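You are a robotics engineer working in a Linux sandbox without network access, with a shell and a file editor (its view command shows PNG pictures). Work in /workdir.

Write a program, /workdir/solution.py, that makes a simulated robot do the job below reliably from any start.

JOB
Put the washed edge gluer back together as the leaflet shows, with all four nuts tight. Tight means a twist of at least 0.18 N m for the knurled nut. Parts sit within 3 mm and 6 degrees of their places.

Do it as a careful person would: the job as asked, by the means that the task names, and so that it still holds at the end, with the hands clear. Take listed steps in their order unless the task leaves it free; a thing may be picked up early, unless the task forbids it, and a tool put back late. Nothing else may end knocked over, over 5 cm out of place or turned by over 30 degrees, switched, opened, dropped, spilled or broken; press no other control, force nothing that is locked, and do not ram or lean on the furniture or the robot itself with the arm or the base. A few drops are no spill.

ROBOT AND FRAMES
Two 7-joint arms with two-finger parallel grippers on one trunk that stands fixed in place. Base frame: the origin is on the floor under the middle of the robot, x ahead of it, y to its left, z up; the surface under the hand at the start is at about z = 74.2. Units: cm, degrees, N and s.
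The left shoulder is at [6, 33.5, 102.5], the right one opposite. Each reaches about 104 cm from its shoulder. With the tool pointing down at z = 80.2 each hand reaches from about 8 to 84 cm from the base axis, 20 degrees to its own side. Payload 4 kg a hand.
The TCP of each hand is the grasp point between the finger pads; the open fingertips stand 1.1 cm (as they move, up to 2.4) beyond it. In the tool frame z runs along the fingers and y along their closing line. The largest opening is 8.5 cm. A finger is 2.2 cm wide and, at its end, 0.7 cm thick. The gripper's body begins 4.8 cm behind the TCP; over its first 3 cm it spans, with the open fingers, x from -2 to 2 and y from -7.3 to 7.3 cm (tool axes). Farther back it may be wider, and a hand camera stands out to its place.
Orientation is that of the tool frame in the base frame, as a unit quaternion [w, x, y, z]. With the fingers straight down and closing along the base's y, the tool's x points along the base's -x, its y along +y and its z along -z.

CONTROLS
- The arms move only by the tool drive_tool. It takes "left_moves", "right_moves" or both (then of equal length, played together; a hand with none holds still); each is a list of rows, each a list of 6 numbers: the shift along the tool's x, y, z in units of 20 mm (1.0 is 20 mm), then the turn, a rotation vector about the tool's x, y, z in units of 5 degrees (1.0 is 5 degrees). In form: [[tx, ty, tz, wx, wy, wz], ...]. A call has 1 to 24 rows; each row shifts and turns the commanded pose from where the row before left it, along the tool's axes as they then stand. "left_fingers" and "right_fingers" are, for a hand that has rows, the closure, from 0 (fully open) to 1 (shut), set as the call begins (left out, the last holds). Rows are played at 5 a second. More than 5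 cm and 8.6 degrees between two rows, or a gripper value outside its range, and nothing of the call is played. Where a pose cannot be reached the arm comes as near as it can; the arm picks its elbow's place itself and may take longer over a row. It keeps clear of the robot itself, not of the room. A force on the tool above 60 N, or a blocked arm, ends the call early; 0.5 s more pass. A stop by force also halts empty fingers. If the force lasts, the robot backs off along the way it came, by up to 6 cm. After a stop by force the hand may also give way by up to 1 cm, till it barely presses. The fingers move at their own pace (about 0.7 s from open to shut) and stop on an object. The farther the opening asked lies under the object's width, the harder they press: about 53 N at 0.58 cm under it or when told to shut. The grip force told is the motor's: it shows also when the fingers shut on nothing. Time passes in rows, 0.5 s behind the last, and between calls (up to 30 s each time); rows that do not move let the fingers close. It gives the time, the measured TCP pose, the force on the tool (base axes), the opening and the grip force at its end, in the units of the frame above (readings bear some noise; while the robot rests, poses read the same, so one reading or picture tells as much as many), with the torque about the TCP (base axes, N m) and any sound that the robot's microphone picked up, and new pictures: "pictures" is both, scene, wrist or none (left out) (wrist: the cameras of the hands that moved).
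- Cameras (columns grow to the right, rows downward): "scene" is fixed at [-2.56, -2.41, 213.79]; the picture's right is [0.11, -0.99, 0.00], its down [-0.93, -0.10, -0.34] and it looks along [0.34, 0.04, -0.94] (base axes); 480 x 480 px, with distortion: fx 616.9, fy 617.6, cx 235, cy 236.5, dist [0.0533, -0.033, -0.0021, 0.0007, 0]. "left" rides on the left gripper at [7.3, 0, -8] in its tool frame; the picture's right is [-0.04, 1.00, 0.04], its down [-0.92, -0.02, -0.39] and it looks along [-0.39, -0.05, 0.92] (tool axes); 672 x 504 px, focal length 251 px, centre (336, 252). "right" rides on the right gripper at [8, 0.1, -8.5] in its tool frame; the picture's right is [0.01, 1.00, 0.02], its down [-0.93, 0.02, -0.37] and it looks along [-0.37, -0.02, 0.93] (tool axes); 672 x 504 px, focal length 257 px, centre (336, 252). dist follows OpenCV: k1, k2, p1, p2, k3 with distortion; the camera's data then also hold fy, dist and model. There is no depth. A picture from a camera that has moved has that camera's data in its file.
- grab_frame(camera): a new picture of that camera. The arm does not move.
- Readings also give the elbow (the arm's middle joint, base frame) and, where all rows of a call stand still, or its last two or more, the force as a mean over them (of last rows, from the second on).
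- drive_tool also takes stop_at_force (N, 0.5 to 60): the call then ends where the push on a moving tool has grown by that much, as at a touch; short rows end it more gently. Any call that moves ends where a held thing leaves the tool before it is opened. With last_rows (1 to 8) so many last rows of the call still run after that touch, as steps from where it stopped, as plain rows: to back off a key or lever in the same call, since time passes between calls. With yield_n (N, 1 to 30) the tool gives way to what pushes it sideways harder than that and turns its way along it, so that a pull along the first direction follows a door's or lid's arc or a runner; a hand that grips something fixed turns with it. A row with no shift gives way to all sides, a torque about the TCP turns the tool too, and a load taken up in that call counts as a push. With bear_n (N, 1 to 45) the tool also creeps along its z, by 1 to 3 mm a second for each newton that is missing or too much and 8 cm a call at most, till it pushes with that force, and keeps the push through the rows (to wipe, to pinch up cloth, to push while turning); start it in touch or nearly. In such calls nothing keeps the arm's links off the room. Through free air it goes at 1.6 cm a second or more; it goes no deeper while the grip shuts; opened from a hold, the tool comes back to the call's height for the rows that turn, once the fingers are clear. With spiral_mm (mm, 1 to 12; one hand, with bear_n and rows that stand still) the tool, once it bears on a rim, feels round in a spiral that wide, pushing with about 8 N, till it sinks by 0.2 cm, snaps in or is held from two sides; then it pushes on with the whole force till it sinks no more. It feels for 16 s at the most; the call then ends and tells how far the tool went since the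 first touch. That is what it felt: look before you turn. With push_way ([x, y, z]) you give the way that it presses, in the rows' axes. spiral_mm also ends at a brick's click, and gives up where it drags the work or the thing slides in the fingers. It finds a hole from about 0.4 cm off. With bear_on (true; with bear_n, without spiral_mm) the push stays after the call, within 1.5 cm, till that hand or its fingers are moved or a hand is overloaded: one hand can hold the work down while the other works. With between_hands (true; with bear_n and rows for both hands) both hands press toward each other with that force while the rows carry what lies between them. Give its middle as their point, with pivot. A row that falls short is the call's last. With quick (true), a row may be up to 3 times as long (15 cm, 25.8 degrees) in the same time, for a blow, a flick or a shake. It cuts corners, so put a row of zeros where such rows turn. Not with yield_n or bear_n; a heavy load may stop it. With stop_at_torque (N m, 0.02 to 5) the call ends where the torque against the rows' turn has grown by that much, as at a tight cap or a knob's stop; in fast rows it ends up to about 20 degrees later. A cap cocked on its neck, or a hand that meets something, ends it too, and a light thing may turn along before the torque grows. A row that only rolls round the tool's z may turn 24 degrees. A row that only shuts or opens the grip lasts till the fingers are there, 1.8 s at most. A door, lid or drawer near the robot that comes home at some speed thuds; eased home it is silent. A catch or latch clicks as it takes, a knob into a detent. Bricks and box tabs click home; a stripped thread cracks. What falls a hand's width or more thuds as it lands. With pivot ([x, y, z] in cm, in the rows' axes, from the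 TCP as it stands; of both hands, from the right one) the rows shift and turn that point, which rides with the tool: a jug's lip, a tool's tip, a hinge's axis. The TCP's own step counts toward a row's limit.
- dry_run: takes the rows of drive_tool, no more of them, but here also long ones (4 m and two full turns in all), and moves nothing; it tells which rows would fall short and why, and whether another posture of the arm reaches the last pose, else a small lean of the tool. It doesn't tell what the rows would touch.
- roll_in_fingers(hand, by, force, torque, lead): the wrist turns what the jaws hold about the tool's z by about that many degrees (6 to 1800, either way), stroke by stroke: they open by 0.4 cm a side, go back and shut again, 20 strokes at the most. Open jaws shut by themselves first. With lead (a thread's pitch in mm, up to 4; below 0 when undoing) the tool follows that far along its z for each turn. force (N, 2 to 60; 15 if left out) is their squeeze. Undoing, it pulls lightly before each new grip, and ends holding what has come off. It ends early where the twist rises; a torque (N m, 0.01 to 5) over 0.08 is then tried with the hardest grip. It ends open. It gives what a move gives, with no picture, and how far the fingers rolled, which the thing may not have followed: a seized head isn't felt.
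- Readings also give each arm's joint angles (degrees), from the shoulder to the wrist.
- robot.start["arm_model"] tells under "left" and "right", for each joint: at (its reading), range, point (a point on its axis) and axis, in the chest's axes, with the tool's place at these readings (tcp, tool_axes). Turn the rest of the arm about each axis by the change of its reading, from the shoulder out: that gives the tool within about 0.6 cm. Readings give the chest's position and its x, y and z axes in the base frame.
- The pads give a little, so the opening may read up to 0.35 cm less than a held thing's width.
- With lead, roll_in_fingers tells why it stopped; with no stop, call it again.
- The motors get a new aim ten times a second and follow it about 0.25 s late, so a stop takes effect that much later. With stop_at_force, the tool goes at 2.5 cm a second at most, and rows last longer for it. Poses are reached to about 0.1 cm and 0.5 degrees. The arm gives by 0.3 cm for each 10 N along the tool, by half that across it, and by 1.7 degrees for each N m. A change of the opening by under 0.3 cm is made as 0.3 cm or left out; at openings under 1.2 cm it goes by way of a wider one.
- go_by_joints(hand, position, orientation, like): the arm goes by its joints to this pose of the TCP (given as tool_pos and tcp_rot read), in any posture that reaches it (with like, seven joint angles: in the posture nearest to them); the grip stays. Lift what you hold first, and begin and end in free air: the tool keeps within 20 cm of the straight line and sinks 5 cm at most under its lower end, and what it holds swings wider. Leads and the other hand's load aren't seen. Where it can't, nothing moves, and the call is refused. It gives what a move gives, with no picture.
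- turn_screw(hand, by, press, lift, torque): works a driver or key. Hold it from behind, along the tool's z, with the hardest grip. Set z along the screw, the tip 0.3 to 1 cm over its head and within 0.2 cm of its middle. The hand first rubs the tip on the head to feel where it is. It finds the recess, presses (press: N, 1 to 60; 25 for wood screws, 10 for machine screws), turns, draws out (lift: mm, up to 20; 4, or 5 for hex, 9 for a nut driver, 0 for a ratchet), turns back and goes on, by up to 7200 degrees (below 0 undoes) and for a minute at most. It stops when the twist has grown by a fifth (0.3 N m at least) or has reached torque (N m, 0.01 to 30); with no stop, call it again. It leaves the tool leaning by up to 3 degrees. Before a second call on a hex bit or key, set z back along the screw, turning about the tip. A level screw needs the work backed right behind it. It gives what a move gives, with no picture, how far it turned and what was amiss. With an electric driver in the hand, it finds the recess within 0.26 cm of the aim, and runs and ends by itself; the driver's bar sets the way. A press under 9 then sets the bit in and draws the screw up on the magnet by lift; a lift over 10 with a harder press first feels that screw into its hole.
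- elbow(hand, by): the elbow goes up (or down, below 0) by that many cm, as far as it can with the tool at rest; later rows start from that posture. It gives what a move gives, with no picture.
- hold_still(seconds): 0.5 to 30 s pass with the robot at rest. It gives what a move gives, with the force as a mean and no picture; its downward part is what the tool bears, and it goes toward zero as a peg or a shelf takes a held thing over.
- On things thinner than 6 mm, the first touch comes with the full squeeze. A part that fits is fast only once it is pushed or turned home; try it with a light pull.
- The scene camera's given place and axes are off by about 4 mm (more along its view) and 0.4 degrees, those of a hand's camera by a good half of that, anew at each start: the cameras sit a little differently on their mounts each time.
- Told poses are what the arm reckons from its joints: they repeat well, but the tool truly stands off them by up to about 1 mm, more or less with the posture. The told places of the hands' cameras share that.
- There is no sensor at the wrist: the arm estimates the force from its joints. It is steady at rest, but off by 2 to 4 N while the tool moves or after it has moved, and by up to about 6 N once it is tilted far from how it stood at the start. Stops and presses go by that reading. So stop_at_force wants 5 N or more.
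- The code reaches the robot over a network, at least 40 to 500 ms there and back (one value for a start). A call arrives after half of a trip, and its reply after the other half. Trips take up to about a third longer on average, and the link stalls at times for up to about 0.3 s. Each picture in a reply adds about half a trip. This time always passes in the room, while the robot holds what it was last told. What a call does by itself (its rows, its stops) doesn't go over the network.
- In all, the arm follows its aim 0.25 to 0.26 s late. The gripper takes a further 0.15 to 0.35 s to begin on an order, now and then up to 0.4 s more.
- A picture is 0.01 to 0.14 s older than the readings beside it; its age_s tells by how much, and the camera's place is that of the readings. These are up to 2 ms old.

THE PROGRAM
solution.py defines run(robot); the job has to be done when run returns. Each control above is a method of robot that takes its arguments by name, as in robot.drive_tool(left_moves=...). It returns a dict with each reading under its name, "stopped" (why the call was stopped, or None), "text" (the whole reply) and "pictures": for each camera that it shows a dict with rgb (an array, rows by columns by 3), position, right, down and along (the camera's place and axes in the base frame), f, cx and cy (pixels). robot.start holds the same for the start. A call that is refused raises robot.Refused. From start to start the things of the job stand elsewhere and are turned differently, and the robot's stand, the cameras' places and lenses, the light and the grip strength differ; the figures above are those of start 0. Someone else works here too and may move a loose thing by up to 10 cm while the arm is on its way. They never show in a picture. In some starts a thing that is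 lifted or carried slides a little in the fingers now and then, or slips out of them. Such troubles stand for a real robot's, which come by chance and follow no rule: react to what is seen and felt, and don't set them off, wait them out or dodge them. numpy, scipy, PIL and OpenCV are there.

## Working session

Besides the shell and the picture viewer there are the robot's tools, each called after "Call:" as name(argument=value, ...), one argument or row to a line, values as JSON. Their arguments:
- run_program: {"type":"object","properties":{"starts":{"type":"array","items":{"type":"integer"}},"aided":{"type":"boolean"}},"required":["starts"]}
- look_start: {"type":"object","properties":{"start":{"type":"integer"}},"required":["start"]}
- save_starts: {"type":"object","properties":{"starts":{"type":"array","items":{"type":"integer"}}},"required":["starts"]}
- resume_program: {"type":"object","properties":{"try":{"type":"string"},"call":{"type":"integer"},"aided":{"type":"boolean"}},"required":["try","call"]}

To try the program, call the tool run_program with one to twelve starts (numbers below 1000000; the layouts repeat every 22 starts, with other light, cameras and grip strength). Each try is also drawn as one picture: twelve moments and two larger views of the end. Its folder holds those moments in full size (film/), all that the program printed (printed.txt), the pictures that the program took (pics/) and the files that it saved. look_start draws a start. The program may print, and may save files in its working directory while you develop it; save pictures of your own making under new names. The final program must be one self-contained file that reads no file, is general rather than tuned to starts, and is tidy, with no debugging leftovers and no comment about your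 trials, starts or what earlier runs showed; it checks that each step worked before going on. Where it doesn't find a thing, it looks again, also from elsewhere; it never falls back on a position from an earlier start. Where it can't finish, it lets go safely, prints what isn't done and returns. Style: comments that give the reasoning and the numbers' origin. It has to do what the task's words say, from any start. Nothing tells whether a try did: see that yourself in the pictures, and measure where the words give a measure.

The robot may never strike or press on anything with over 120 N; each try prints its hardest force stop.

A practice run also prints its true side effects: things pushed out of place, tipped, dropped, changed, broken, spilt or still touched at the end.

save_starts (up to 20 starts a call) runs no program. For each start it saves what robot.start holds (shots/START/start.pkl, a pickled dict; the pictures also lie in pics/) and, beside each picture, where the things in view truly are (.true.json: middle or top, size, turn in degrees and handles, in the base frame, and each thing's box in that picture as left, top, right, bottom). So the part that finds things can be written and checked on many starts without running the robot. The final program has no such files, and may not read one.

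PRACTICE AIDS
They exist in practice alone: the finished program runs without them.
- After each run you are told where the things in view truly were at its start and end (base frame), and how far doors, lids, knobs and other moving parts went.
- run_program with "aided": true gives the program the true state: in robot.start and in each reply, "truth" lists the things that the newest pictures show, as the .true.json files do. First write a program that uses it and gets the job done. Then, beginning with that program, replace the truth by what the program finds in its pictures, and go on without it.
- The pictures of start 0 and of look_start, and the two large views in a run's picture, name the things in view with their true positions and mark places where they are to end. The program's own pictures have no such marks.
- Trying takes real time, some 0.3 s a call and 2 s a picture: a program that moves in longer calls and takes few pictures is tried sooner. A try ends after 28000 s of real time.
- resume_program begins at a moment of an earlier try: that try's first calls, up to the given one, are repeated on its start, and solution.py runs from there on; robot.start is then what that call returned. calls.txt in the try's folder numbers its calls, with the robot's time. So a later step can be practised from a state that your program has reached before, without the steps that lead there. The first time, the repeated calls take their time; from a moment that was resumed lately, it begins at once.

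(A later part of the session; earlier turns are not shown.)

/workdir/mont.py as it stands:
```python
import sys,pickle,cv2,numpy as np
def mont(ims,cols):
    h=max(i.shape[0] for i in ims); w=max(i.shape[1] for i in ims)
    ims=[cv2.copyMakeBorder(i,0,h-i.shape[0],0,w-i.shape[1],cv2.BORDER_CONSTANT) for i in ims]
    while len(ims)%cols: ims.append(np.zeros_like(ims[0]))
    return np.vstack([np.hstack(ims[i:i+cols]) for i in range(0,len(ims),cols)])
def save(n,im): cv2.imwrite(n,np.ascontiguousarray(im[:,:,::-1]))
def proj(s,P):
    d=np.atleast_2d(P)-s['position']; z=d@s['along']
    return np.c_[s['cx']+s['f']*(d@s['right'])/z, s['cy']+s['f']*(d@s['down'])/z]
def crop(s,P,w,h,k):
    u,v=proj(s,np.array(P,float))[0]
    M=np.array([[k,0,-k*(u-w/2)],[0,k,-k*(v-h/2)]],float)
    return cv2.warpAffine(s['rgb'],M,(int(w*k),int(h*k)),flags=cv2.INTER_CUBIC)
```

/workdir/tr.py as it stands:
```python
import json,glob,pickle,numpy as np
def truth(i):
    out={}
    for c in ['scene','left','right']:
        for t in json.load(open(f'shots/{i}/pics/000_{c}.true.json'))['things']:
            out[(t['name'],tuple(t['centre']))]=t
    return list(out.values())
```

```bash
cd /workdir && cat src/30_kinds.py src/50_arm.py; cat t23.py; cat ep.py
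```

```text
# ----------------------------------------------------------------------------------------------
# The parts, in the leaflet's order
# ----------------------------------------------------------------------------------------------
@dataclasses.dataclass(eq=False)
class Kind:
    """One sort of part. Its origin is its body's middle; seated, its axes are the frame's."""

    name: str
    shape: Shape
    size: np.ndarray  # of the body that the fingers take
    seats: np.ndarray  # where the origin belongs, one row for each part of this sort
    grips: list  # (axis that the fingers close along, point for the fingertips) that fit at the seat
    entry: float  # how far above its seat the part first meets the gluer
    same: list  # the turns that leave it as it was
    round_axis: int = None  # any turn about this axis leaves it as it was, too

    @property
    def rolls(self):
        return self.round_axis == 0

    @property
    def screws(self):
        return self.round_axis == 2

    def free(self, spread):
        """The spread of a fit in the part's own axes, without the turn that cannot be seen."""
        return [0 if index - 3 == self.round_axis else value for index, value in enumerate(spread)]

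    def contains(self, where, point):
        return (np.abs(apply(inverse(where), point)) < self.size / 2 + 0.3).all()

    def symmetries(self):
        spins = [0 * Z] if self.round_axis is None else np.outer(range(0, 360, 15), np.eye(3)[self.round_axis])
        return np.array([same @ spun(spin) for same in self.same for spin in spins])

    def ways(self, where):
        """All poses in which the part takes up the same space as in this one."""
        return where @ self.symmetries

    def look_alikes(self):
        """The turns that leave its outline nearly as it was."""
        turns = Rotation.create_group("O").as_rotvec(degrees=True)
        return [vector for vector in turns if np.abs(np.abs(turn(vector)) @ self.size - self.size).max() < 0.7]

    @property
    def hover(self):
        """How far above its seat the part is well clear of the whole gluer."""
        return OVER_ALL * self.shape.scale - self.seats[0, 2] + self.size[2] / 2

    def rests(self):
        """Its poses on a surface at height 0: upright, then on each other face that makes a difference."""
        rests, faces = [], []
        for vector in [0 * X] if self.rolls else [0 * X, 180 * X, 90 * X, -90 * X, 90 * Y, -90 * Y]:
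            up = turn(vector)[2]
            if not any(np.allclose(up, face, atol=0.01) for face in faces):
                rests.append(pose(np.abs(up) @ self.size / 2 * Z, turn(vector)))
                faces += [way[2, :3] for way in self.ways(rests[-1])]
        return rests

    def holds(self, leans):
        """(tool pose in the part's axes, width) for each grip, camera side and lean."""
        holds = []
        for (axis, point), side, lean in itertools.product(self.grips, (0, 180), leans):
            # The 2.2 cm wide fingertip's lower corner stays at the grip's depth.
            tip = tool_down(point + 1.1 * abs(np.sin(np.radians(lean))) * Z, side + 90 * (1 - axis), lean)
            holds.append((tip @ pose(-finger_tip(self.size[axis]) * Z), self.size[axis]))
        return holds

    def all_round_holds(self):
        """The same from all sides, for a part that is only to be moved or turned over."""
        holds = []
        for axis, angle, side in itertools.product(np.flatnonzero(self.size < WIDEST), range(0, 360, 18), (1, -1)):
            closing = side * np.eye(3)[axis]
            along = (turn(angle * closing) @ np.roll(closing, 1)).round(9)
            across = np.cross(closing, along)
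            # The fingertip goes up to 1 cm past the middle, but its corners stay 1.5 mm short of the far faces.
            # From a nut's collar side they have to overhang, or the round rim is squeezed out.
            room = self.size / 2 - 0.15 + 0.45 * (X + Y) * (self.screws and along[2] > 0)
            tip = np.sign(along) * np.minimum(room - 1.1 * np.abs(across), np.abs(along))
            spare = (self.size / 2 - 1.2) @ (np.abs(across) == 1)
            for shift in (0, -spare, spare) if spare > 1 else [0]:
                # The wiper's lip has to be either well between the pads or well clear of them.
                for back in (0, 0.5):
                    tips = pose(tip + shift * across - back * along, np.c_[across, closing, along])
                    (low, high), widest = self.span(tips, -0.15), self.span(tips, 0.25)
                    if np.allclose((low, high), widest, atol=0.1):
                        holds.append((tips @ pose((0, (low + high) / 2, -finger_tip(high - low))), high - low))
        return holds

    def span(self, tips, margin):
        """Where along their closing line the pads, grown by margin, meet the part; tips is the pose of their ends."""
        x, y, z = apply(inverse(tips), self.shape.points).T
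        met = [*y[(np.abs(x) < 1.1 + margin) & (z < margin)], *both(np.abs(tips[:3, 1]) @ self.size / 2)]
        return min(met), max(met)

    def turns_from_upright(self, rest):
        """How many quarter turns about the fingers' closing line it takes to stand the part upright."""
        up = np.abs(rest[2, :3]).argmax()
        if up == 2:
            return 0 if rest[2, 2] > 0 else 2
        return 1 if self.size[1 - up] < WIDEST else 2


@dataclasses.dataclass(eq=False)
class Part:
    kind: Kind
    pose: np.ndarray = None  # in the base frame, while it lies loose and its place is known
    seat: np.ndarray = None  # in the frame's axes, once it is fitted
    last_seen: np.ndarray = None  # the pose to look at first for a part that is lost

    def lose(self, last_seen):
        self.pose, self.last_seen = None, last_seen


def make_kinds(scale):
    def kind(name, shape, size, seats, grips, entry, same=(), round_axis=None):
        return Kind(name, shape, np.multiply(size, scale), np.multiply(seats, scale),
                    [(axis, np.multiply(point, scale)) for axis, point in grips], entry * scale,
                    [np.eye(4)] + [spun(180 * axis) for axis in same], round_axis)

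    block, cap, nut, guide = (1.6, 7, 3.67), (1.6, 7, 1.4), (2.6, 2.6, 1.2), (1.4, 4.8, 1.8)
    feed, delivery, wiper = (5.6, 7.6, 0.8), (5.6, 8.4, 0.8), (10, 0.96, 1.6)
    block_top = CHEEK_TOP + block[2]
    cap_top = block_top + cap[2]
    stud_holes, pins = [(0, y) for y in both(STUD_Y)], np.mean(PIN_YS)
    drum_ends = 0, (0, 0, 0.65)  # just above the shaft; for a roller that lies against a wall
    centre, above, below = np.zeros(3), (180, 360), (0, 180)

    glue_roller = roller_shape(scale, 2.2, "grey").rod(0, centre, 0.88, (7.5, 8.1)).rod(0, centre, 2.54, (8.1, 8.94))
    glue_roller.paint("dark", (8.1, 9.0), both(2.3), both(1.0))
    wiper_shape = drilled_bar(scale, wiper, [], 0, "blue").box(both(3.0), (-1.07, -0.48), (-0.8, -0.6))
    block_shape = drilled_bar(scale, block, stud_holes, 0.34, "bronze")
    block_shape.groove(both(0.8), block[2] / 2, above).groove(both(0.8), -block[2] / 2, below)
    # Black looks half a pixel thinner than it is.
    cap_shape = drilled_bar(scale, np.subtract(cap, 0.04), stud_holes, 0.34, "dark").groove(both(0.78), -0.68, below)
    nut_shape = Shape(scale, 0.1).rod(2, centre, 1.26, (-0.35, 0.54)).rod(2, centre, 0.8, (-0.58, -0.35))
    nut_shape.ring(2, 0.55 * Z, 0.36).ring(2, -0.59 * Z, 0.36).paint("brass", both(1.1), both(1.1), both(0.6))

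    return [
        kind("glue pan", pan_shape(scale), (7.6, 5.8, 3), [(0, 0, PLATE_TOP + 1.5)],
             [(1, (x, 0, -0.3)) for x in (0, -1.6, 1.6)], 0.7, [Z]),
        # The fingertips end 0.55 cm under the drum's axis, just short of the pan's rim.
        kind("glue roller", glue_roller, (6, 4.4, 4.4), [(0, 0, CHEEK_TOP)],
             [(1, (x, 0, -0.55)) for x in (0.7, 2.0, -0.8)] + [drum_ends], 1.5, round_axis=0),
        # Its lip lies against the drum, which leaves room for a finger only beyond the drum's ends.
        kind("glue wiper", wiper_shape, wiper, [(0, WIPER_Y, POCKET_FLOOR + 0.8)],
             [(1, (x, 0, 0.2)) for x in both(4.1)], 1.2),
        # Taken by its sides, the fingertips have to stay above the handwheel, 1.1 cm under the block's top.
        kind("bearing block", block_shape, block, [(x, 0, CHEEK_TOP + block[2] / 2) for x in both(STUD_X)],
             [(1, (0, 0, -0.45)), (0, (0, 0, 0.85))], STUD_TOP - CHEEK_TOP, [X, Y, Z]),
        kind("pressure roller", roller_shape(scale, 1.38, "red"), (6, 2.8, 2.8), [(0, 0, block_top)],
             [(1, (x, 0, -0.85)) for x in (0, -1.8, 1.8)] + [drum_ends], 0.9, [Z], round_axis=0),
        # Taken by its sides, the fingers have to pass beside the shaft that the cap covers.
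        kind("bearing cap", cap_shape, cap, [(x, 0, block_top + cap[2] / 2) for x in both(STUD_X)],
             [(1, (0, 0, -0.48)), *((0, (0, y, -0.48)) for y in both(2.1))], STUD_TOP - block_top, [Z]),
        kind("knurled nut", nut_shape, nut, [(x, y, cap_top + 0.6) for x in both(STUD_X) for y in both(STUD_Y)],
             [(1, (0, 0, -0.38))], STUD_TOP - cap_top, round_axis=2),
        # The tables are taken outward of their middles, away from the nuts.
        kind("delivery table", drilled_bar(scale, delivery, [(PIN_X, y - 6.61) for y in PIN_YS], 0.27, "yellow"),
             delivery, [(0, 6.61, PEDESTAL_TOP + 0.4)], [(0, (0, y, -0.24)) for y in (0.5, 2.5)], 1.0),
        kind("feed table", drilled_bar(scale, feed, [(PIN_X, 6.2 - y) for y in PIN_YS], 0.27, "grey"),
             feed, [(0, -6.2, PEDESTAL_TOP + 0.4)], [(0, (0, y, -0.24)) for y in (-0.8, -2.5)],
             FEED_PIN_TOP - PEDESTAL_TOP),
        kind("side guide", drilled_bar(scale, guide, [(0, y - pins) for y in PIN_YS], 0.27, "orange"),
             guide, [(PIN_X, -pins, PEDESTAL_TOP + 1.7)], [(axis, (0, 0, -0.6)) for axis in (1, 0)],
             FEED_PIN_TOP - PEDESTAL_TOP - 0.8, [X, Y, Z]),
    ]


# ----------------------------------------------------------------------------------------------
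# The arms
# ----------------------------------------------------------------------------------------------
def tool_down(position, camera_side, lean=0.0):
    """Tool pose with the fingers down and the hand camera toward the heading camera_side.

    A positive lean tips the fingers toward the camera's side, which lifts the camera.
    """
    return pose(position, turn(camera_side * Z) @ turn(180 * X) @ turn(lean * Y))


class Kinematics:
    """One arm's joints, kept in the elbow-up posture (third joint at 0), clear of the room."""

    SHORTEST, LONGEST = 25.3, 72.7  # stretch; the elbow's range allows 24.3 to 73.5 cm

    def __init__(self, model, chest):
        self.at, self.limits = np.array(model["at"]), np.array(model["range"])
        self.points = apply(chest, model["point"])
        self.axes = unit(np.array(model["axis"]) @ chest[:3, :3].T)
        self.tool = chest @ pose(model["tcp"], turn(turn_vector(np.transpose(model["tool_axes"]))))
        self.shoulder = self.points[1]
        self.wrist = apply(inverse(self.tool), self.points[5])

    def forward(self, joints):
        """The tool's pose and its Jacobian (cm and degrees for each degree of a joint)."""
        moved, points, axes = np.eye(4), [], []
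        for point, axis, rotation in zip(self.points, self.axes, turn(self.axes * (joints - self.at)[:, None])):
            points.append(apply(moved, point))
            axes.append(moved[:3, :3] @ axis)
            moved = moved @ pose(point - rotation @ point, rotation)
        tool = moved @ self.tool
        return tool, np.c_[np.radians(np.cross(axes, tool[:3, 3] - points)), axes].T

    def stretch(self, tool):
        """Distance from shoulder to wrist."""
        return np.linalg.norm(apply(tool, self.wrist) - self.shoulder)

    def solve(self, tool, roll_margin=2):
        """Joint angles for the pose, or None if it is out of reach or close to a joint's end."""
        if not self.SHORTEST < self.stretch(tool) < self.LONGEST:
            return None
        out = heading(apply(tool, self.wrist) - self.shoulder)
        joints = np.array([out * self.axes[0, 2], 40, 0, 80, 0, 60, 0])
        now, jacobian = self.forward(joints)
        joints[6] = turn_vector(tool[:3, :3] @ now[:3, :3].T) @ jacobian[3:, 6]
        free = [0, 1, 3, 4, 5, 6]
        for _ in range(25):
            now, jacobian = self.forward(joints)
            error = np.r_[tool[:3, 3] - now[:3, 3], turn_vector(tool[:3, :3] @ now[:3, :3].T)]
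            if np.abs(error).max() < 0.01:
                joints = wrap(joints)
                margin = np.minimum(joints - self.limits[:, 0], self.limits[:, 1] - joints)
                return joints if margin.min() > 2 and margin[6] > roll_margin else None
            step = np.linalg.lstsq(jacobian[:, free], error, rcond=None)[0]
            joints[free] += step * min(1, 20 / np.abs(step).max())
        return None


class Trouble(Exception):
    """A step went wrong; a fresh look and another try may mend it."""


OPEN, WIDEST = 8.53, 8.1  # the fingers' opening, and the widest thing that they get round
# Paces in cm a row. A stop takes 0.25 s and the arm presses with 33 N for each cm that it is held
# back, so FAST is for free air only, and at CREEP a touch overshoots by no more than 6 N.
FAST, SLOW, FEEL, CREEP = 3.5, 0.9, 0.5, 0.15
TOUCH = 7  # N; the force reading wanders by up to 4 N in motion
TUG = 15  # N; that, and twice the weight of the heaviest part


class Arm:
    def __init__(self, robot, hand):
        self.robot, self.hand, self.reading = robot, hand, robot.start
        self.side = 1 if hand == "left" else -1
        chest = pose(robot.start["chest position"], np.transpose(robot.start["chest axes"]))
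        self.joints = Kinematics(robot.start["arm_model"][hand], chest)
        self.camera = Camera(robot.start["pictures"][hand], self.tool)
        self.outermost = 32  # how far to its side the hand travels: within the shoulder, till the bench is seen
        self.barred = []  # poses that the arm set out for and could not get to

    @property
    def tool(self):
        quaternion = np.roll(self.reading[f"{self.hand}_tcp_rot"], -1)
        return pose(self.reading[f"{self.hand}_tool_pos"], Rotation.from_quat(quaternion).as_matrix())

    @property
    def width(self):
        return self.reading[f"{self.hand}_width"]

    @property
    def angles(self):
        return np.array(self.reading[f"{self.hand}_joint angles"])

    def look(self):
        return View(self.robot.grab_frame(camera=self.hand)["pictures"][self.hand], self.camera, self.width)

    def drive(self, rows, **options):
        self.reading = self.robot.drive_tool(**{f"{self.hand}_moves": np.asarray(rows).tolist()}, **options)
        return not self.reading["stopped"]

    def set_fingers(self, width):
        # The fingers may take 0.75 s to begin and 0.7 s to get there.
        self.drive(np.zeros((5, 6)), **{f"{self.hand}_fingers": float(np.clip(1 - width / OPEN, 0, 1))})

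    def move(self, *legs, **options):
        """Goes in straight lines; each leg is (pose, pace). Tells whether nothing stopped it."""
        way = [self.tool]
        for goal, pace in legs:
            distance, angle = gap(way[-1], goal)
            way += between(way[-1], goal, int(max(distance / pace, angle / 6)) + 1)
        steps = [inverse(a) @ b for a, b in zip(way, way[1:])]
        rows = [np.r_[step[:3, 3] / 2, turn_vector(step[:3, :3]) / 5] for step in steps]
        return all(self.drive(rows[first:first + 24], **options) for first in range(0, len(rows), 24))

    def feel_in(self):
        """Presses down lightly and circles by 2 mm, till a held part's holes find their pins."""
        self.drive(np.zeros((10, 6)), bear_n=10, spiral_mm=2, push_way=(-self.tool[2, :3]).tolist())

    def nearest(self, tool):
        """The pose, drawn level toward the shoulder as far as the reach demands."""
        inward = unit((self.joints.shoulder - tool[:3, 3]) * (X + Y))
        nearer = (pose(back * inward) @ tool for back in np.arange(0, 60, 0.5))
        return next((near for near in nearer if self.joints.stretch(near) < self.joints.LONGEST), tool)

    def aloft(self, tool, height):
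        """The pose lifted to the height, drawn off the wall and righted till the wrist is well bent."""
        place, righting = [*tool[:2, 3], max(tool[2, 3], height)], turn_between(tool[:3, 2], -Z)
        for share in np.linspace(0, 1, 5):
            lifted = pose(place, turn(share * righting) @ tool[:3, :3])
            out = (self.side * apply(lifted, [0 * Z, self.joints.wrist])[:, 1]).max() - self.outermost
            lifted = self.nearest(pose(-self.side * max(out, 0) * Y) @ lifted)
            joints = self.joints.solve(lifted)
            if joints is not None and abs(joints[4]) < 70 and joints[5] > 35:
                break
        return lifted

    def go_by_joints(self, tool, joints):
        self.reading = self.robot.go_by_joints(
            hand=self.hand, position=tool[:3, 3].tolist(), like=joints.tolist(),
            orientation=np.roll(Rotation.from_matrix(tool[:3, :3]).as_quat(), 1).tolist())
        return not self.reading["stopped"]

    def swing(self, tool):
        """Goes by the joints, which also restores the elbow-up posture."""
        tool = self.nearest(tool)
        goal = self.joints.solve(tool)
        if goal is None:
            raise Trouble(f"a pose is out of the {self.hand} arm's reach")
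        with contextlib.suppress(self.robot.Refused):
            return self.go_by_joints(tool, goal)
        # A way that leads through the straight wrist is found only in short steps.
        for joints in np.linspace(self.angles, goal, 2 + int(np.abs(goal - self.angles).max() / 14))[1:-1]:
            with contextlib.suppress(self.robot.Refused):
                if not self.go_by_joints(self.joints.forward(joints)[0], joints):
                    return False
        return self.go_by_joints(tool, goal)

    def glide(self, goal):
        """Goes straight through free air, slowly at the end."""
        way = between(self.tool, goal, 3)
        joints = [self.angles, *map(self.joints.solve, way)]
        # Where the forearm has to roll much, rows would swing the elbow out to the wall instead.
        if all(angles is not None for angles in joints) and np.abs(np.diff(joints, axis=0)).max() < 120:
            if abs(joints[-1][4] - joints[0][4]) > 25:
                return all(self.swing(tool) for tool in way)
        near = pose(min(3, gap(self.tool, goal)[0]) * unit((self.tool - goal)[:3, 3])) @ goal
        return self.move((near, FAST), (goal, SLOW))

    def rise(self, height):
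        lifted = self.aloft(self.tool, height)
        return gap(self.tool, lifted)[0] < 0.5 or self.glide(lifted)

    def travel(self, goal, height):
        """Up to the height, across, and down to the goal."""
        self.barred.append(goal)
        across = self.rise(height) and self.swing(self.aloft(goal, height))
        arrived = across and (goal[2, 3] > height + 1 or self.glide(goal))
        if arrived or "left the tool" in self.reading["stopped"]:
            self.barred.pop()
        return arrived


def arm_for(arms, point):
    return max(arms, key=lambda arm: arm.side * point[1])


import pickle,numpy as np,itertools
res=pickle.load(open('v/wr.pkl','rb'))
def ev(F,r,tol,soft,miss,bench,cm=0):
    tot=0
    for e,b in F:
        cells,off,wt,col,px=e[r]
        if not len(cells): continue
        t=tol+cm/px; h=(wt>.15)*col*(np.clip((t+soft-np.abs(off))/(2*soft),0,1) if soft else np.abs(off)<t)
        u,i=np.unique(cells,return_inverse=True); m=np.zeros(len(u)); np.maximum.at(m,i,h); tot+=m.sum()-miss*(1-m).sum()-bench*b
    return tot
for p in [(0,1.2,0,1.5,0),(0,1.2,0,1.5,1),(0,1.2,0,1.5,2),(0,1.7,0,1.5,0),(0,2,0,1.5,0),(1,2,0,1.5,0),(1,1.8,.7,1.5,0),(1,1.8,.7,1.5,1),(1,1.5,.7,1.5,0),(1,1.5,.7,1.5,1),(0,1.7,0,1.5,1),(0,2,0,1.5,1),(1,1.8,.7,2.5,0),(1,1.8,.7,1,0),(0,2,0,2.5,0)]:
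    M={}
    for name,n,tag,k,H in res:
        s=[ev(F,*p) for ok,F in H]; M.setdefault(tag[0]+' '+k.split()[0 if 'table' in k else 1][:4],[]).append(max(x for x,h in zip(s,H) if h[0])-max(x for x,h in zip(s,H) if not h[0]))
    if p==(0,1.2,0,1.5,0): print({k:len(v) for k,v in sorted(M.items())})
    print(p,' | '.join(' '.join('%d'%x for x in sorted(v)[:3]) for k,v in sorted(M.items())))
"""one line per recovery episode"""
import sys,glob,re
for d in sorted(glob.glob('/workdir/runs/%s*'%sys.argv[1])):
    try: L=open(d+'/log.txt').read().splitlines()
    except: continue
    out=[];cur=None
    for l in L:
        c=l.split()[0] if l.split() else ''
        if 'INJECT' in l:
            if cur: out.append(cur)
            cur=[c+' '+re.search(r'INJECT (\D+)',l).group(1).strip()+':']
        elif 'TROUBLE' in l and 'TROUBLE drop' not in l:
            t=l.split('TROUBLE ')[1]
            k=next((v for w,v in (('not in sight','UNSEEN'),('missed','MISS'),('get round','SNAG'),('no longer','GONE'),('no arm','NOARM'),('no way','REFUSED'),('slipped','SLIP'),('sit right','BADSIT'),('come up','STUCK'),('go into','NOSEAT'),('other way','FLIP')) if w in t),t[:50])
            if cur is None: cur=[c+' NAT '+t[4:20]+':']
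            cur.append(k)
        elif cur is not None:
            if ' inspect ' in l:
                m=re.search(r'(\d\.\d\d) <\[(\S+) (\S+) (\S+)\] yaw \S+ tilt (\S+)>',l)
                if float(m.group(1))>.61: cur.append('(%.0f,%.0f,t%.0f)'%(float(m.group(2)),float(m.group(3)),float(m.group(5))))
            elif 'GAVEUP' in l: cur.append('GAVEUP'); out.append(cur); cur=None
            elif ' check ' in l and not any('sit right' in x for x in L[L.index(l):L.index(l)+6]): cur.append('ok'); out.append(cur); cur=None
    if cur: out.append(cur)
    for o in out:
        s=' '.join(o); s=re.sub(r'( (\S+ )?[A-Z]+)\1+',r'\1*',s)
        print(d.split('/')[-1].replace('_start','/'),s[:260])
```

```bash
cd /workdir && python ep.py 036; cat t22.py; ls runs | tail -25; python t23.py | tail -17
```

```text
036/46 c222 NAT knurled nut did : STUCK (30,7,t0) ok
036/46 c292 threaded: left on stud (45,-8,t1) ok
036/49 c181 NAT ped (right hand): stopped (right hand): the held thing left the tool (64,-14,t1) ok
036/49 c343 threaded: left on stud (59,10,t1) ok
036/54 c180 NAT fingers missed t: MISS (46,-45,t1) ok
036/54 c286 threaded: left on stud (56,3,t0) ok
036/55 c161 NAT fingers missed t: MISS (72,30,t180) ok
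036/55 c292 threaded: left on stud (51,5,t0) ok
036/56 c88 NAT glue wiper lies : FLIP (43,35,t178) SNAG (42,35,t178) MISS (43,34,t178) MISS (43,34,t180) MISS (43,34,t179) MISS (44,34,t1) ok
036/56 c318 NAT pressure roller : GONE (50,37,t149) ok
036/56 c453 threaded: left on stud (61,5,t4) ok
036/57 c262 threaded: left on stud (48,-6,t1) ok
036/58 c261 threaded: left on stud (59,-11,t1) ok
036/58 c354 NAT fingers missed t: MISS (62,-19,t0) ok
036/59 c210 NAT pressure roller : BADSIT ok
036/59 c322 threaded: left on stud (60,2,t0) ok
036/59 c502 NAT feed table did n: STUCK (36,-7,t0) ok
036/60 c186 NAT fingers missed t: MISS (33,-33,t1) ok
036/60 c303 threaded: left on stud (49,-9,t1) ok
036/62 c117 NAT glue roller is n: UNSEEN (45,17,t146) ok
036/62 c205 NAT fingers missed t: MISS (77,-33,t0) ok
036/62 c373 NAT ped in row 5 (ri: stopped in row 5 (right hand): the held thing left (61,-24,t0) ok
036/62 c445 threaded: left on stud (60,6,t1) ok
036/62 c599 NAT ped (right hand): stopped (right hand): the held thing left the tool (63,-17,t0) ok
"""benchmark of way_round scores on stored inspections and takes"""
from lib import *
from multiprocessing import Pool
def feats(shape,where,views,others,colour):
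    out=[]
    for view in views:
        e=[]
        for reach in (2,3):
            points,_,off,wt=view.edges(shape,where,reach,others); row,col=view.pixels(points)[0]
            e.append((row//3*1000+col//3,off,wt,ndimage.maximum_filter(view.mask(colour),5)[row,col] if colour else np.ones(len(row),bool),np.linalg.norm(view.eye-where[:3,3])/view.focal))
        uv=view.project(apply(where,shape.points)); px=lattice(uv.min(0).clip(0,view.size)//3*3,uv.max(0).clip(0,view.size)//3*3+3,3)
        ray=unit(np.c_[(px-view.centre)/view.focal,np.ones(len(px))]); d=np.linalg.norm(view.eye-where[:3,3]); back=inverse(where)
        far=apply(view.pose,ray*(d+10)); ins=shape.hides(apply(back,far),apply(back,view.eye),-0.05); mid=apply(view.pose,ray[ins]*d)
        out.append((e,int((view.mask('bench')[view.pixels(mid)[0]]&view.shows(mid,others)).sum())))
    return out
def one(name):
    try: R=Run(name)
    except Exception as e: return []
    res=[]; states=sorted(int(re.findall(r'state_(\d+)',f)[0]) for f in glob.glob(R.dir+'/state_*.pkl'))
    for n,tag,T,idx in R.shots:
        if tag not in('inspect','take'): continue
        l=[l for l in R.log if l.endswith(' #%d'%n)][0]; c=int(l.split()[0][1:]); K=[k for k in R.kinds.values() if k.name in l][0]
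        if K.rolls or len(K.same)>2 or tag=='take' and len(K.symmetries)>1: continue
        ks=[k for k in R.meta if idx<=k<=c]; tr=[t for k in ks for t in R.meta[k]['truth'] or [] if t['name']==K.name and np.linalg.norm(T[:3,3]-t['centre'])<1]
        if not tr: continue
        t=tr[-1]
        if 8<t['tilt']<172: continue
        try: w,_=load_state(R.dir+'/state_%d.pkl'%max(s for s in states if s<=idx))
        except Exception: continue
        O=[o for o in w.things() if gap(o[1],T)[0]>1.2]
        V=[R.view(k) for k in ks]
        if tag=='inspect': V+=nearest_views([R.view(k) for k in [k for k in R.meta if k<idx][-3:]],T[:3,3],2)
        H=[]
        for vec in K.look_alikes() if tag=='inspect' else [0*Z,180*Z]:
            S=T@spun(vec); S=fit(K.shape,S,V,K.free([.5]*3+[5]*3 if tag=='inspect' else [.2,.2,0,0,0,1]),others=O,axes=S)
            ok=abs(angle_between(S[:3,2],Z)-t['tilt'])<30 and (len(K.symmetries)>1 or abs(wrap(heading(S[:3,0])-t['yaw']))<30)
            H.append((ok,feats(K.shape,S,V,O,K.shape.paints[0][0])))
        if any(h[0] for h in H): res.append((name,n,tag,K.name,H))
    return res
if __name__=='__main__':
    names=[d[5:] for d in sorted(glob.glob('runs/0[23]*')) if glob.glob(d+'/end.pkl') and d[5:8]>='023']
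    res=sum(Pool(2).map(one,names,1),[]); pickle.dump(res,open('v/wr.pkl','wb')); print(len(res))
029_start44
029_start45
029_start46
029_start47
029_start48
029_start49
029_start50
029_start51
029_start53
030_start46
031_start46
032_start46
033_start46
034_start46
035_start46
036_start46
036_start49
036_start54
036_start55
036_start56
036_start57
036_start58
036_start59
036_start60
036_start62
{'i cap': 24, 'i deli': 14, 'i feed': 12, 'i nut': 43, 'i pan': 13, 'i wipe': 40, 't deli': 45, 't feed': 41, 't wipe': 75}
(0, 1.2, 0, 1.5, 0) 48 59 61 | 104 107 107 | 90 92 93 | -27 -15 20 | 154 454 473 | -47 -44 -32 | 25 28 31 | 27 30 30 | 38 39 45
(0, 1.2, 0, 1.5, 1) 48 58 61 | 104 107 107 | 90 92 93 | -29 -15 20 | 154 474 484 | -34 -32 -21 | 25 28 31 | 27 30 30 | 58 58 64
(0, 1.2, 0, 1.5, 2) 48 57 61 | 104 107 107 | 90 92 93 | -31 -15 20 | 154 475 502 | -21 -20 -10 | 25 28 31 | 27 30 30 | 72 77 77
(0, 1.7, 0, 1.5, 0) 28 41 49 | 104 104 109 | 75 76 78 | -25 -15 15 | 164 405 449 | -26 -4 19 | 25 28 31 | 27 28 30 | 54 55 55
(0, 2, 0, 1.5, 0) 25 31 49 | 103 104 104 | 71 73 73 | -17 -11 10 | 166 412 452 | -6 29 34 | 25 26 30 | 27 27 28 | 54 55 55
(1, 2, 0, 1.5, 0) 25 26 46 | 102 103 104 | 68 75 77 | -20 -6 7 | 159 402 450 | -8 34 35 | 25 26 30 | 27 27 27 | 54 55 55
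(1, 1.8, 0.7, 1.5, 0) 32 36 47 | 103 103 108 | 76 78 82 | -21 -6 11 | 150 412 462 | -24 1 11 | 25 26 29 | 27 29 29 | 54 55 55
(1, 1.8, 0.7, 1.5, 1) 32 36 46 | 103 103 108 | 76 78 81 | -23 -6 11 | 150 426 464 | -13 13 24 | 25 26 29 | 27 29 29 | 70 71 72
(1, 1.5, 0.7, 1.5, 0) 39 44 47 | 102 103 109 | 83 85 88 | -17 -5 14 | 143 416 418 | -32 -17 -9 | 25 28 31 | 27 30 30 | 50 50 52
(1, 1.5, 0.7, 1.5, 1) 39 44 46 | 102 103 109 | 83 85 87 | -19 -5 14 | 143 417 432 | -21 -5 3 | 25 28 31 | 27 30 30 | 69 69 70
(0, 1.7, 0, 1.5, 1) 28 41 48 | 104 104 109 | 75 76 78 | -27 -15 15 | 164 419 479 | -15 7 32 | 25 28 31 | 27 28 30 | 70 71 72
(0, 2, 0, 1.5, 1) 25 31 48 | 103 104 104 | 71 73 73 | -19 -11 10 | 166 426 472 | 5 40 47 | 25 26 30 | 27 27 28 | 70 71 72
(1, 1.8, 0.7, 2.5, 0) 36 42 73 | 143 145 151 | 107 110 113 | -13 -6 0 | 145 407 443 | -24 8 23 | 33 37 39 | 39 40 41 | 77 78 80
(1, 1.8, 0.7, 1, 0) 30 34 34 | 82 83 87 | 60 63 66 | -25 -6 17 | 153 415 461 | -25 -2 4 | 21 21 24 | 21 23 23 | 41 42 44
(0, 2, 0, 2.5, 0) 26 34 61 | 144 145 146 | 99 100 103 | -15 -8 -2 | 167 407 450 | 2 46 55 | 33 36 40 | 36 39 40 | 77 78 81
```

```bash
cd /workdir && f(){ echo "== $1 $2-$3"; awk -v a=$2 -v b=$3 '{c=substr($1,2)+0; if(c>=a&&c<=b)print}' runs/036_start$1/log.txt | cut -c1-230; }; f 59 190 235; f 59 490 525; f 62 30 130
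```

```text
== 59 190-235
c190 517s  width 2.58 2.61 91.30
c191 517s  held kept [0.01 0.11 -0.04] 0.08 [0.56 0.51 0.49] like 0.74 w -0.03 vs truth [0.02 0.10 0.07] yaw -89 tilt 4 #34
c192 521s  lifted [-2.50 -0.70 -2.50]
c192 521s  carry 15.40
c196 533s  held SLID [-0.24 0.02 0.23] 1.66 [0.49 0.43 0.55] like 0.83 w -0.03 vs truth [0.07 0.16 -0.17] yaw 88 tilt 4 #35
c196 533s  frame [0.09 0.00 -0.00] 0.02 0.74 #36
c198 539s  seated [0.05 -0.06 0.12] [0.70 -0.80 1.70]
c203 546s  frame [-0.00 0.00 -0.02] 0.09 0.64 #37
c203 546s  check  [0.21 -0.01 0.26] 0.57 0.89 vs truth [0.05 0.03 -0.03] yaw 88 tilt 6 #38
c210 572s  frame [0.00 -0.00 -0.02] 0.03 0.65 #39
c210 572s  check AGAIN [0.22 -0.00 0.34] 0.69 0.89 vs truth [0.06 0.03 0.05] yaw 88 tilt 6 #40
c210 572s TROUBLE the pressure roller does not sit right
c211 575s --- checkpoint, real 609 s
c211 575s plan pressure roller 3.62 left <[0.00 0.00 1.61] yaw 0.0 tilt 180.0> 
c215 582s take pressure roller left moved [0.01 0.28] like 0.89 vs truth [0.06 0.02 0.06] yaw 88 tilt 6 #41
c217 586s  down [-0.01 0.01 -0.05]
c218 589s  width 2.58 2.61 90.50
c219 589s  held kept [-0.01 -0.04 0.04] 0.38 [0.59 0.54 0.48] like 0.76 w -0.03 vs truth [0.10 0.02 0.02] yaw 88 tilt 6 #42
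c220 593s  lifted [-1.00 -1.00 -0.50]
c220 593s  carry 15.43
c223 595s  held kept [-0.01 -0.01 0.02] 0.21 [0.62 0.57 0.62] like 0.78 w -0.03 vs truth [0.09 -0.02 0.03] yaw 88 tilt 5 #43
c223 595s  frame [0.02 -0.01 0.02] 0.02 0.74 #44
c225 601s  seated [-0.02 -0.01 0.02] [-2.10 -0.30 -2.40]
c230 607s  frame [-0.03 0.02 0.02] 0.02 0.66 #45
c230 607s  check  [-0.00 -0.05 -0.01] 0.07 0.91 vs truth [0.01 -0.04 0.04] yaw 88 tilt 7 #46
c230 607s --- checkpoint, real 638 s
c230 607s plan bearing cap 5.19 right <[-0.00 -0.00 1.32] yaw 180.0 tilt 180.0> 
c235 619s take bearing cap right moved [0.05 0.05] like 0.95 vs truth [0.04 0.01 0.07] #47
== 59 490-525
c492 1868s  frame [0.08 -0.05 -0.03] 0.00 0.51 #92
c492 1868s  check  [-0.04 -0.04 0.13] 0.25 0.94 vs truth [-0.01 -0.03 0.07] yaw -91 tilt 0 #93
c492 1868s --- checkpoint, real 2210 s
c492 1868s plan feed table 3.67 left <[-0.00 -0.75 1.85] yaw 90.0 tilt 180.0> 
c496 1875s take feed table left moved [0.09 0.08] like 0.89 vs truth [0.08 -0.04 0.09] yaw -91 tilt 0 #94
c496 1875s  way_round [77 42]
c498 1881s  down [-0.01 0.03 -0.04]
c499 1883s  width 5.24 5.22 87.90
c500 1883s  held kept [0.00 -0.01 0.04] 0.06 [0.84 0.79 0.69] like 0.90 w 0.02 vs truth [0.08 -0.03 0.05] yaw -91 tilt 0 #95
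c501 1886s    ! drive_tool stopped in row 11 (left hand): the held thing left the tool; the commanded pose is now the measured one
c501 1886s  lift stopped in row 11 (left hand): the held thing left the tool; the commanded pose is now the measured one [-1.90 -1.10 -2.40]
c502 1887s TROUBLE the feed table did not come up
c503 1890s --- checkpoint, real 2227 s
c510 1902s found feed table 0.98 <[36.43 -6.56 73.49] yaw -91.3 tilt 0.0> vs truth [-0.07 0.04 0.09] yaw -91 tilt 0
c522 1956s  way_round [300 231 235 394]
c522 1956s inspect feed table 0.97 <[36.43 -6.53 73.39] yaw -91.4 tilt 0.3> vs truth [-0.07 0.07 -0.01] yaw -91 tilt 0 #96
c522 1956s plan feed table 3.78 left <[-0.00 -0.75 1.85] yaw 90.0 tilt 180.0> 
== 62 30-130
c41 92s frame <[63.90 1.46 73.51] yaw -71.6 tilt 0.0> [0.9579 0.9585]
c41 92s found glue pan 0.99 <[44.43 0.07 74.95] yaw 96.3 tilt 0.0> vs truth [0.03 0.07 0.05]
c41 92s found feed table 0.97 <[47.30 -38.82 73.90] yaw 151.4 tilt 0.0> vs truth [-0.00 0.08 0.10] yaw 151 tilt 0
c41 92s found knurled nut 0.97 <[60.31 -24.12 74.09] yaw -117.7 tilt 0.0> vs truth [0.01 0.08 0.09]
c41 92s found glue wiper 0.96 <[75.65 -25.44 74.28] yaw 112.2 tilt 0.0> vs truth [0.01 -0.03 0.08] yaw 112 tilt 0
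c41 92s found knurled nut 0.96 <[65.38 -18.28 74.09] yaw -90.4 tilt 0.0> vs truth [-0.02 0.12 0.09]
c41 92s found knurled nut 0.96 <[70.96 -17.73 74.09] yaw -108.0 tilt 0.0> vs truth [-0.04 0.07 0.09]
c41 92s found knurled nut 0.95 <[42.11 33.73 74.09] yaw -3.6 tilt 0.0> vs truth [0.01 0.03 0.09]
c41 92s found delivery table 0.95 <[48.35 -24.64 73.90] yaw -86.6 tilt 0.0> vs truth [-0.05 0.06 0.10] yaw -86 tilt 0
c41 92s found bearing block 0.95 <[42.79 -15.05 75.27] yaw 105.4 tilt 0.0> vs truth [-0.01 0.05 0.07]
c41 92s found bearing cap 0.94 <[48.33 25.04 74.18] yaw 79.7 tilt 0.0> vs truth [0.03 0.04 0.08]
c41 92s found bearing cap 0.93 <[62.54 -34.63 74.18] yaw 80.8 tilt 0.0> vs truth [-0.06 0.07 0.08]
c41 92s found side guide 0.93 <[61.01 -38.99 74.38] yaw 94.6 tilt 0.0> vs truth [0.01 0.11 0.08]
c41 92s found bearing block 0.91 <[67.51 -28.38 75.27] yaw 100.2 tilt 0.0> vs truth [0.01 0.02 0.07]
c41 92s found pressure roller 0.87 <[51.78 36.86 74.75] yaw -55.6 tilt 0.2> vs truth [-0.02 0.06 -0.05]
c41 92s cradle [0.52 0.53 0.63 0.88] <[63.80 22.11 75.21] yaw 127.4 tilt 179.9>
c41 92s sides {-1: np.float64(51.0), 1: np.float64(62.0)}
c42 124s --- checkpoint, real 272 s
c42 124s plan glue pan 7.69 right <[-1.53 0.00 1.71] yaw 0.0 tilt 180.0> 
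c47 139s take glue pan right moved [0.04 0.09] like 0.99 vs truth [0.07 0.07 0.05] #1
c49 143s  down [-0.02 -0.01 -0.00]
c50 146s  width 5.55 5.56 61.80
c51 146s  held kept [-0.01 -0.06 0.02] 0.15 [0.87 0.82 0.71] like 0.92 w -0.01 vs truth [0.01 0.05 0.03] #2
c52 150s  lifted [-1.90 1.60 1.40]
c52 150s  carry 15.86
c56 155s  held kept [0.01 -0.05 -0.01] 0.21 [0.89 0.84 0.74] like 0.93 w -0.01 vs truth [0.05 0.07 0.07] #3
c56 155s  frame [0.03 0.01 0.05] 0.04 0.73 #4
c58 163s  seated [0.03 0.08 0.05] [-2.90 0.30 7.90]
c63 170s  frame [0.01 -0.00 0.03] 0.02 0.76 #5
c63 170s  check  [-0.07 0.04 0.10] 0.17 0.97 vs truth [0.05 0.04 0.15] #6
c63 170s --- checkpoint, real 305 s
c87 200s find_frame [0 0.19 0.20 0.21 0.21 0.23 0.25 0.69 0.83]
c103 254s cradle [0.48 0.50 0.62 0.89] <[63.75 22.10 75.18] yaw 127.4 tilt 179.8>
c103 254s sides {-1: np.float64(51.0), 1: np.float64(62.0)}
c103 254s tumbled [0.03 0.03 0.05 0.11 0.12 0.24] <[63.56 1.29 78.32] yaw -83.8 tilt 139.9> vs truth [19.52 -16.77 2.27] yaw 176 tilt 9
c117 329s  way_round [-226 -506 -501 -211 -208 -212 -513 -502]
c117 329s tumbled [0.19 0.20 0.21 0.21 0.22 0.24] <[64.12 1.46 77.56] yaw -85.0 tilt 71.4> vs truth [20.07 -16.67 1.61] yaw 176 tilt 9
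c117 329s  way_round [-270 -446 -464 -275 -247 -246 -426 -435]
c117 329s inspect glue roller 0.60 <[64.00 1.41 77.55] yaw -86.6 tilt 145.4> vs truth [19.94 -16.72 1.61] yaw 176 tilt 9 #7
c117 329s TROUBLE the glue roller is not in sight
c118 356s --- checkpoint, real 486 s
```

```bash
cd /workdir && f(){ echo "== $1 $2-$3"; awk -v a=$2 -v b=$3 '{c=substr($1,2)+0; if(c>=a&&c<=b)print}' runs/036_start$1/log.txt | cut -c1-200; }; f 54 170 181; f 55 152 162; f 58 345 355; f 60 177 187; f 62 196 206; f 56 308 319
```

```text
== 54 170-181
c174 484s take bearing cap right moved [0.04 0.13] like 0.98 vs truth [-0.09 -0.00 -0.01] #37
c176 490s  down [0.05 -0.04 0.01]
c177 492s  width 0.00 6.62 54.60
c178 492s  held kept [0.00 -0.00 0.00] 0.00 [0.00 -0.05 -0.15] like 0.00 w -6.62 vs truth [-0.09 -0.00 -0.01] #38
c180 499s TROUBLE the fingers missed the bearing cap
c181 501s --- checkpoint, real 552 s
== 55 152-162
c155 401s take pressure roller left moved [0.09 1.60] like 0.84 vs truth [-0.08 0.04 -0.04] #31
c157 405s  down [0.04 -0.04 0.09]
c158 407s  width 0.00 2.76 34.70
c159 407s  held SLID [3.21 -0.04 0.09] 1.13 [0.04 -0.01 0.06] like 0.00 w -2.76 vs truth [3.02 -0.77 -0.18] #32
c161 412s TROUBLE the fingers missed the pressure roller
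c162 415s --- checkpoint, real 509 s
== 58 345-355
c348 1377s take knurled nut right moved [0.14 0.00] like 0.88 vs truth [-0.02 -0.04 0.04] #70
c350 1382s  down [0.01 0.01 -0.03]
c351 1384s  width 0.00 2.40 51.10
c352 1384s  held kept [0.00 -0.00 -0.00] 0.00 [0.00 -0.05 -0.15] like 0.00 w -2.40 vs truth [-0.02 -0.04 0.04] #71
c354 1389s TROUBLE the fingers missed the knurled nut
c355 1391s --- checkpoint, real 1666 s
== 60 177-187
c180 462s take bearing cap right moved [0.06 0.11] like 0.96 vs truth [0.06 -0.03 0.02] #39
c182 467s  down [0.07 0.07 0.08]
c183 470s  width 0.00 6.57 31.90
c184 470s  held kept [0.00 0.00 0.02] 0.01 [0.01 -0.04 -0.13] like 0.00 w -6.57 vs truth [0.06 -0.03 0.00] #40
c186 477s TROUBLE the fingers missed the bearing cap
c187 479s --- checkpoint, real 534 s
== 62 196-206
c199 578s take glue wiper right moved [0.02 0.09] like 0.96 vs truth [0.03 -0.03 0.08] yaw 112 tilt 0 #15
c199 578s  way_round [112 46]
c201 583s  down [-0.06 0.06 0.01]
c202 585s  width 0.00 0.92 47.00
c203 585s  held kept [-0.00 0.07 -0.03] 0.99 [0.03 -0.02 -0.04] like 0.00 w -0.92 vs truth [-0.10 -0.09 0.12] yaw 112 tilt 0 #16
c205 590s TROUBLE the fingers missed the glue wiper
c206 592s --- checkpoint, real 682 s
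== 56 308-319
c308 877s  seated [0.04 0.03 0.10] [1.70 1.50 -0.50]
c313 884s  frame [-0.02 0.06 0.01] 0.01 0.71 #41
c313 884s  check  [-0.02 0.01 -0.03] 0.07 0.90 vs truth [-0.02 -0.07 -0.05] #42
c313 884s --- checkpoint, real 836 s
c313 884s plan pressure roller 8.49 left <[0.00 0.00 1.54] yaw 0.0 tilt 180.0> 
c318 897s take pressure roller left moved [0.41 3.77] like 0.00 vs truth [-3.07 -3.61 0.34] yaw 95 tilt 128 #43
c318 897s TROUBLE the pressure roller is no longer where it was
c319 900s --- checkpoint, real 845 s
```

```bash
cd /workdir && f(){ echo "== $1 $2-$3"; awk -v a=$2 -v b=$3 '{c=substr($1,2)+0; if(c>=a&&c<=b)print}' runs/036_start$1/log.txt | cut -c1-200; }; f 62 118 180; cat lib.py; cat pv.py; ls runs/036_start62 | head -30; ls runs/036_start62/pics | head -30
```

```text
== 62 118-180
c118 356s --- checkpoint, real 486 s
c143 387s find_frame [0 0.19 0.21 0.23 0.25 0.35 0.36 0.68 0.82]
c159 440s cradle [0.46 0.53 0.59 0.90] <[63.77 22.07 75.21] yaw 127.4 tilt 180.0>
c159 440s sides {-1: np.float64(51.0), 1: np.float64(62.0)}
c159 440s found glue roller 0.74 <[44.87 17.48 75.51] yaw 175.7 tilt 0.7> vs truth [0.05 0.03 -0.08] yaw 176 tilt 9
c173 495s  way_round [717 160 190 742 720 734 196 186]
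c173 495s tumbled [0.60 0.60 0.60 0.60 0.61 0.61] <[44.83 17.43 75.62] yaw 175.9 tilt 56.1> vs truth [0.01 -0.02 0.05] yaw 176 tilt 9
c173 495s  way_round [722 185 183 732 748 732 172 198]
c173 495s inspect glue roller 0.76 <[44.83 17.43 75.62] yaw 175.9 tilt 146.0> vs truth [0.01 -0.02 0.05] yaw 176 tilt 9 #8
c173 495s plan glue roller 16.13 left <[0.67 0.00 1.71] yaw 0.0 tilt 180.0> 
c178 529s take glue roller left moved [0.03 0.16] like 0.81 vs truth [-0.01 -0.04 0.05] yaw 176 tilt 9 #9
c180 533s  down [0.06 -0.01 0.01]
import glob,pickle,time,sys
from mont import mont,save
for _f in sorted(glob.glob('/workdir/src/[1-8]*.py')): exec(compile(open(_f).read(),_f,'exec'))
from tr import truth
np.set_printoptions(suppress=True,linewidth=200)
SC=np.array([1.017,1.013,1.022,0.992,1.024,0.989,1.026,1.017,0.979,1.009,1.001,1.043,1.052,0.981,0.976,0.985,0.994,1.031,1.014,1.006,0.985,1.006])*.947
def overlay(sh,T,v,size=(500,400),margin=12,others=()):
    P,_=sh.outline(apply(inverse(T),v.eye)); W=apply(T,P); uv=v.project(W); ok=v.shows(W,others)
    lo=np.maximum(uv.min(0)-margin,0);hi=np.minimum(uv.max(0)+margin,v.size)
    k=min(size[0]/(hi-lo)[0],size[1]/(hi-lo)[1])
    im=cv2.warpAffine(v.rgb,np.array([[k,0,-k*lo[0]],[0,k,-k*lo[1]]]),size,flags=cv2.INTER_CUBIC)
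    for p in (uv[ok]-lo)*k: cv2.circle(im,(int(p[0]*16),int(p[1]*16)),12,(255,0,255),-1,cv2.LINE_AA,4)
    return im
def load8(i):
    S=pickle.load(open(f'runs/008_start{i}/shots.pkl','rb')); st=pickle.load(open(f'shots/{i}/start.pkl','rb'))
    C={h:Camera(st['pictures'][h],pose(st[h+'_tool_pos'],Rotation.from_quat(np.roll(st[h+'_tcp_rot'],-1)).as_matrix())) for h in ('left','right')}
    V={h:[View(s,C[h],s['width']) for s in S if s['cam']==h] for h in C}
    for h in C: C[h].bench=bench_colour(V[h][:6],74)
    return C,V
import re,json
def log(*a,**k): pass
def versus(*a): return ''
class Run:
    def __init__(s,name):
        s.dir='/workdir/runs/'+name; s.meta={}
        with open(s.dir+'/views.pkl','rb') as f:
            while 1:
                try: m=pickle.load(f); s.meta[m['index']]=m
                except EOFError: break
        s.shots,s.st=pickle.load(open(s.dir+'/end.pkl','rb'))
        s.cams={}
        for h,d in zip(('left','right'),s.st['cams']):
            c=Camera.__new__(Camera); c.__dict__=d; s.cams[h]=c
        s.scale=s.st['scale']; s.kinds={k.name:k for k in make_kinds(s.scale)}
        s.log=open(s.dir+'/log.txt').read().splitlines()
        s.files={}
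        for j in sorted(glob.glob(s.dir+'/pics/*.json'),key=lambda j:int(j.split('/')[-1].split('_')[0])):
            if 'scene' not in j: s.files[j]=np.array(json.load(open(j))['position'])
        order=[f for f in s.files if '/000_' not in f]
        s.file=dict(zip(s.meta,order)) if len(order)==len(s.meta) else None
    def view(s,i):
        m=s.meta[i]; T=m['told']
        f=s.file[i] if s.file else min(s.files,key=lambda j:np.linalg.norm(s.files[j]-T[:3,3]))
        pic=dict(rgb=cv2.imread(f[:-4]+'png')[:,:,::-1].copy(),position=T[:3,3],right=T[:3,0],down=T[:3,1],along=T[:3,2],f=m['f'],cx=m['c'][0],cy=m['c'][1])
        v=View(pic,s.cams[m['hand']],m['width']); v.truth=m['truth']; v.index=i
        return v
def load_state(path):
    st=pickle.load(open(path,'rb'))
    if isinstance(st,tuple): st=st[1]
    w=World(); w.frame,w.scale=st['frame'],st['scale']; w.bench=w.frame[2,3]; w.relief=Relief.__new__(Relief); w.relief.__dict__=st['relief']
    w.cradles=[(cradle_shape(w.scale),T) for T in st.get('cradles',[])]
    w.kinds=make_kinds(w.scale); w.parts=[Part(k) for k in w.kinds for _ in k.seats]
    for p,d in zip(w.parts,st['parts']): p.__dict__.update(d)
    arms=[]
    for i,h in enumerate(('left','right')):
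        a=Arm.__new__(Arm); a.hand,a.reading,a.side=h,st['readings'][i],1-2*i; a.barred=[]; a.outermost=min(39,st["relief"].get("sides",{1:60,-1:50})[a.side]-11)
        a.joints=Kinematics.__new__(Kinematics); a.joints.__dict__=st['joints'][i]; arms.append(a)
    return w,arms
"""pv.py RUN call.. : pictures taken at these calls (nearest grab_frame), clean runs"""
import sys,cv2,glob
from mont import mont
def pics(run):
    calls=[int(l.split()[0]) for l in open(f'runs/{run}/calls.txt') if 'grab_frame' in l]
    fs=sorted([f for f in glob.glob(f'runs/{run}/pics/*.png') if '/000_' not in f],key=lambda f:int(f.split('/')[-1].split('_')[0]))
    assert len(calls)==len(fs); return dict(zip(calls,fs))
if __name__=='__main__':
    ims=[]
    for a in sys.argv[1:]:
        if 'start' in a: P=pics(a); continue
        c=min(P,key=lambda c:abs(c-int(a))); im=cv2.imread(P[c]); cv2.putText(im,str(c),(5,20),0,.7,(0,0,255),2); ims.append(im)
    cv2.imwrite('v/c.png',mont(ims,min(len(ims),3 if len(ims)!=4 else 2)))
calls.txt
end.pkl
film
film.png
log.txt
o001.jpg
o002.jpg
o003.jpg
o004.jpg
o005.jpg
o006.jpg
o007.jpg
o008.jpg
o009.jpg
o010.jpg
o011.jpg
o012.jpg
o013.jpg
o014.jpg
o015.jpg
o016.jpg
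o017.jpg
o018.jpg
o019.jpg
o020.jpg
o021.jpg
o022.jpg
o023.jpg
o024.jpg
o025.jpg
000_left.json
000_left.png
000_right.json
000_right.png
000_scene.json
000_scene.png
005_right.json
005_right.png
007_right.json
007_right.png
009_right.json
009_right.png
012_right.json
012_right.png
014_right.json
014_right.png
016_right.json
016_right.png
019_left.json
019_left.png
021_left.json
021_left.png
023_left.json
023_left.png
026_left.json
026_left.png
028_left.json
028_left.png
030_left.json
030_left.png
```

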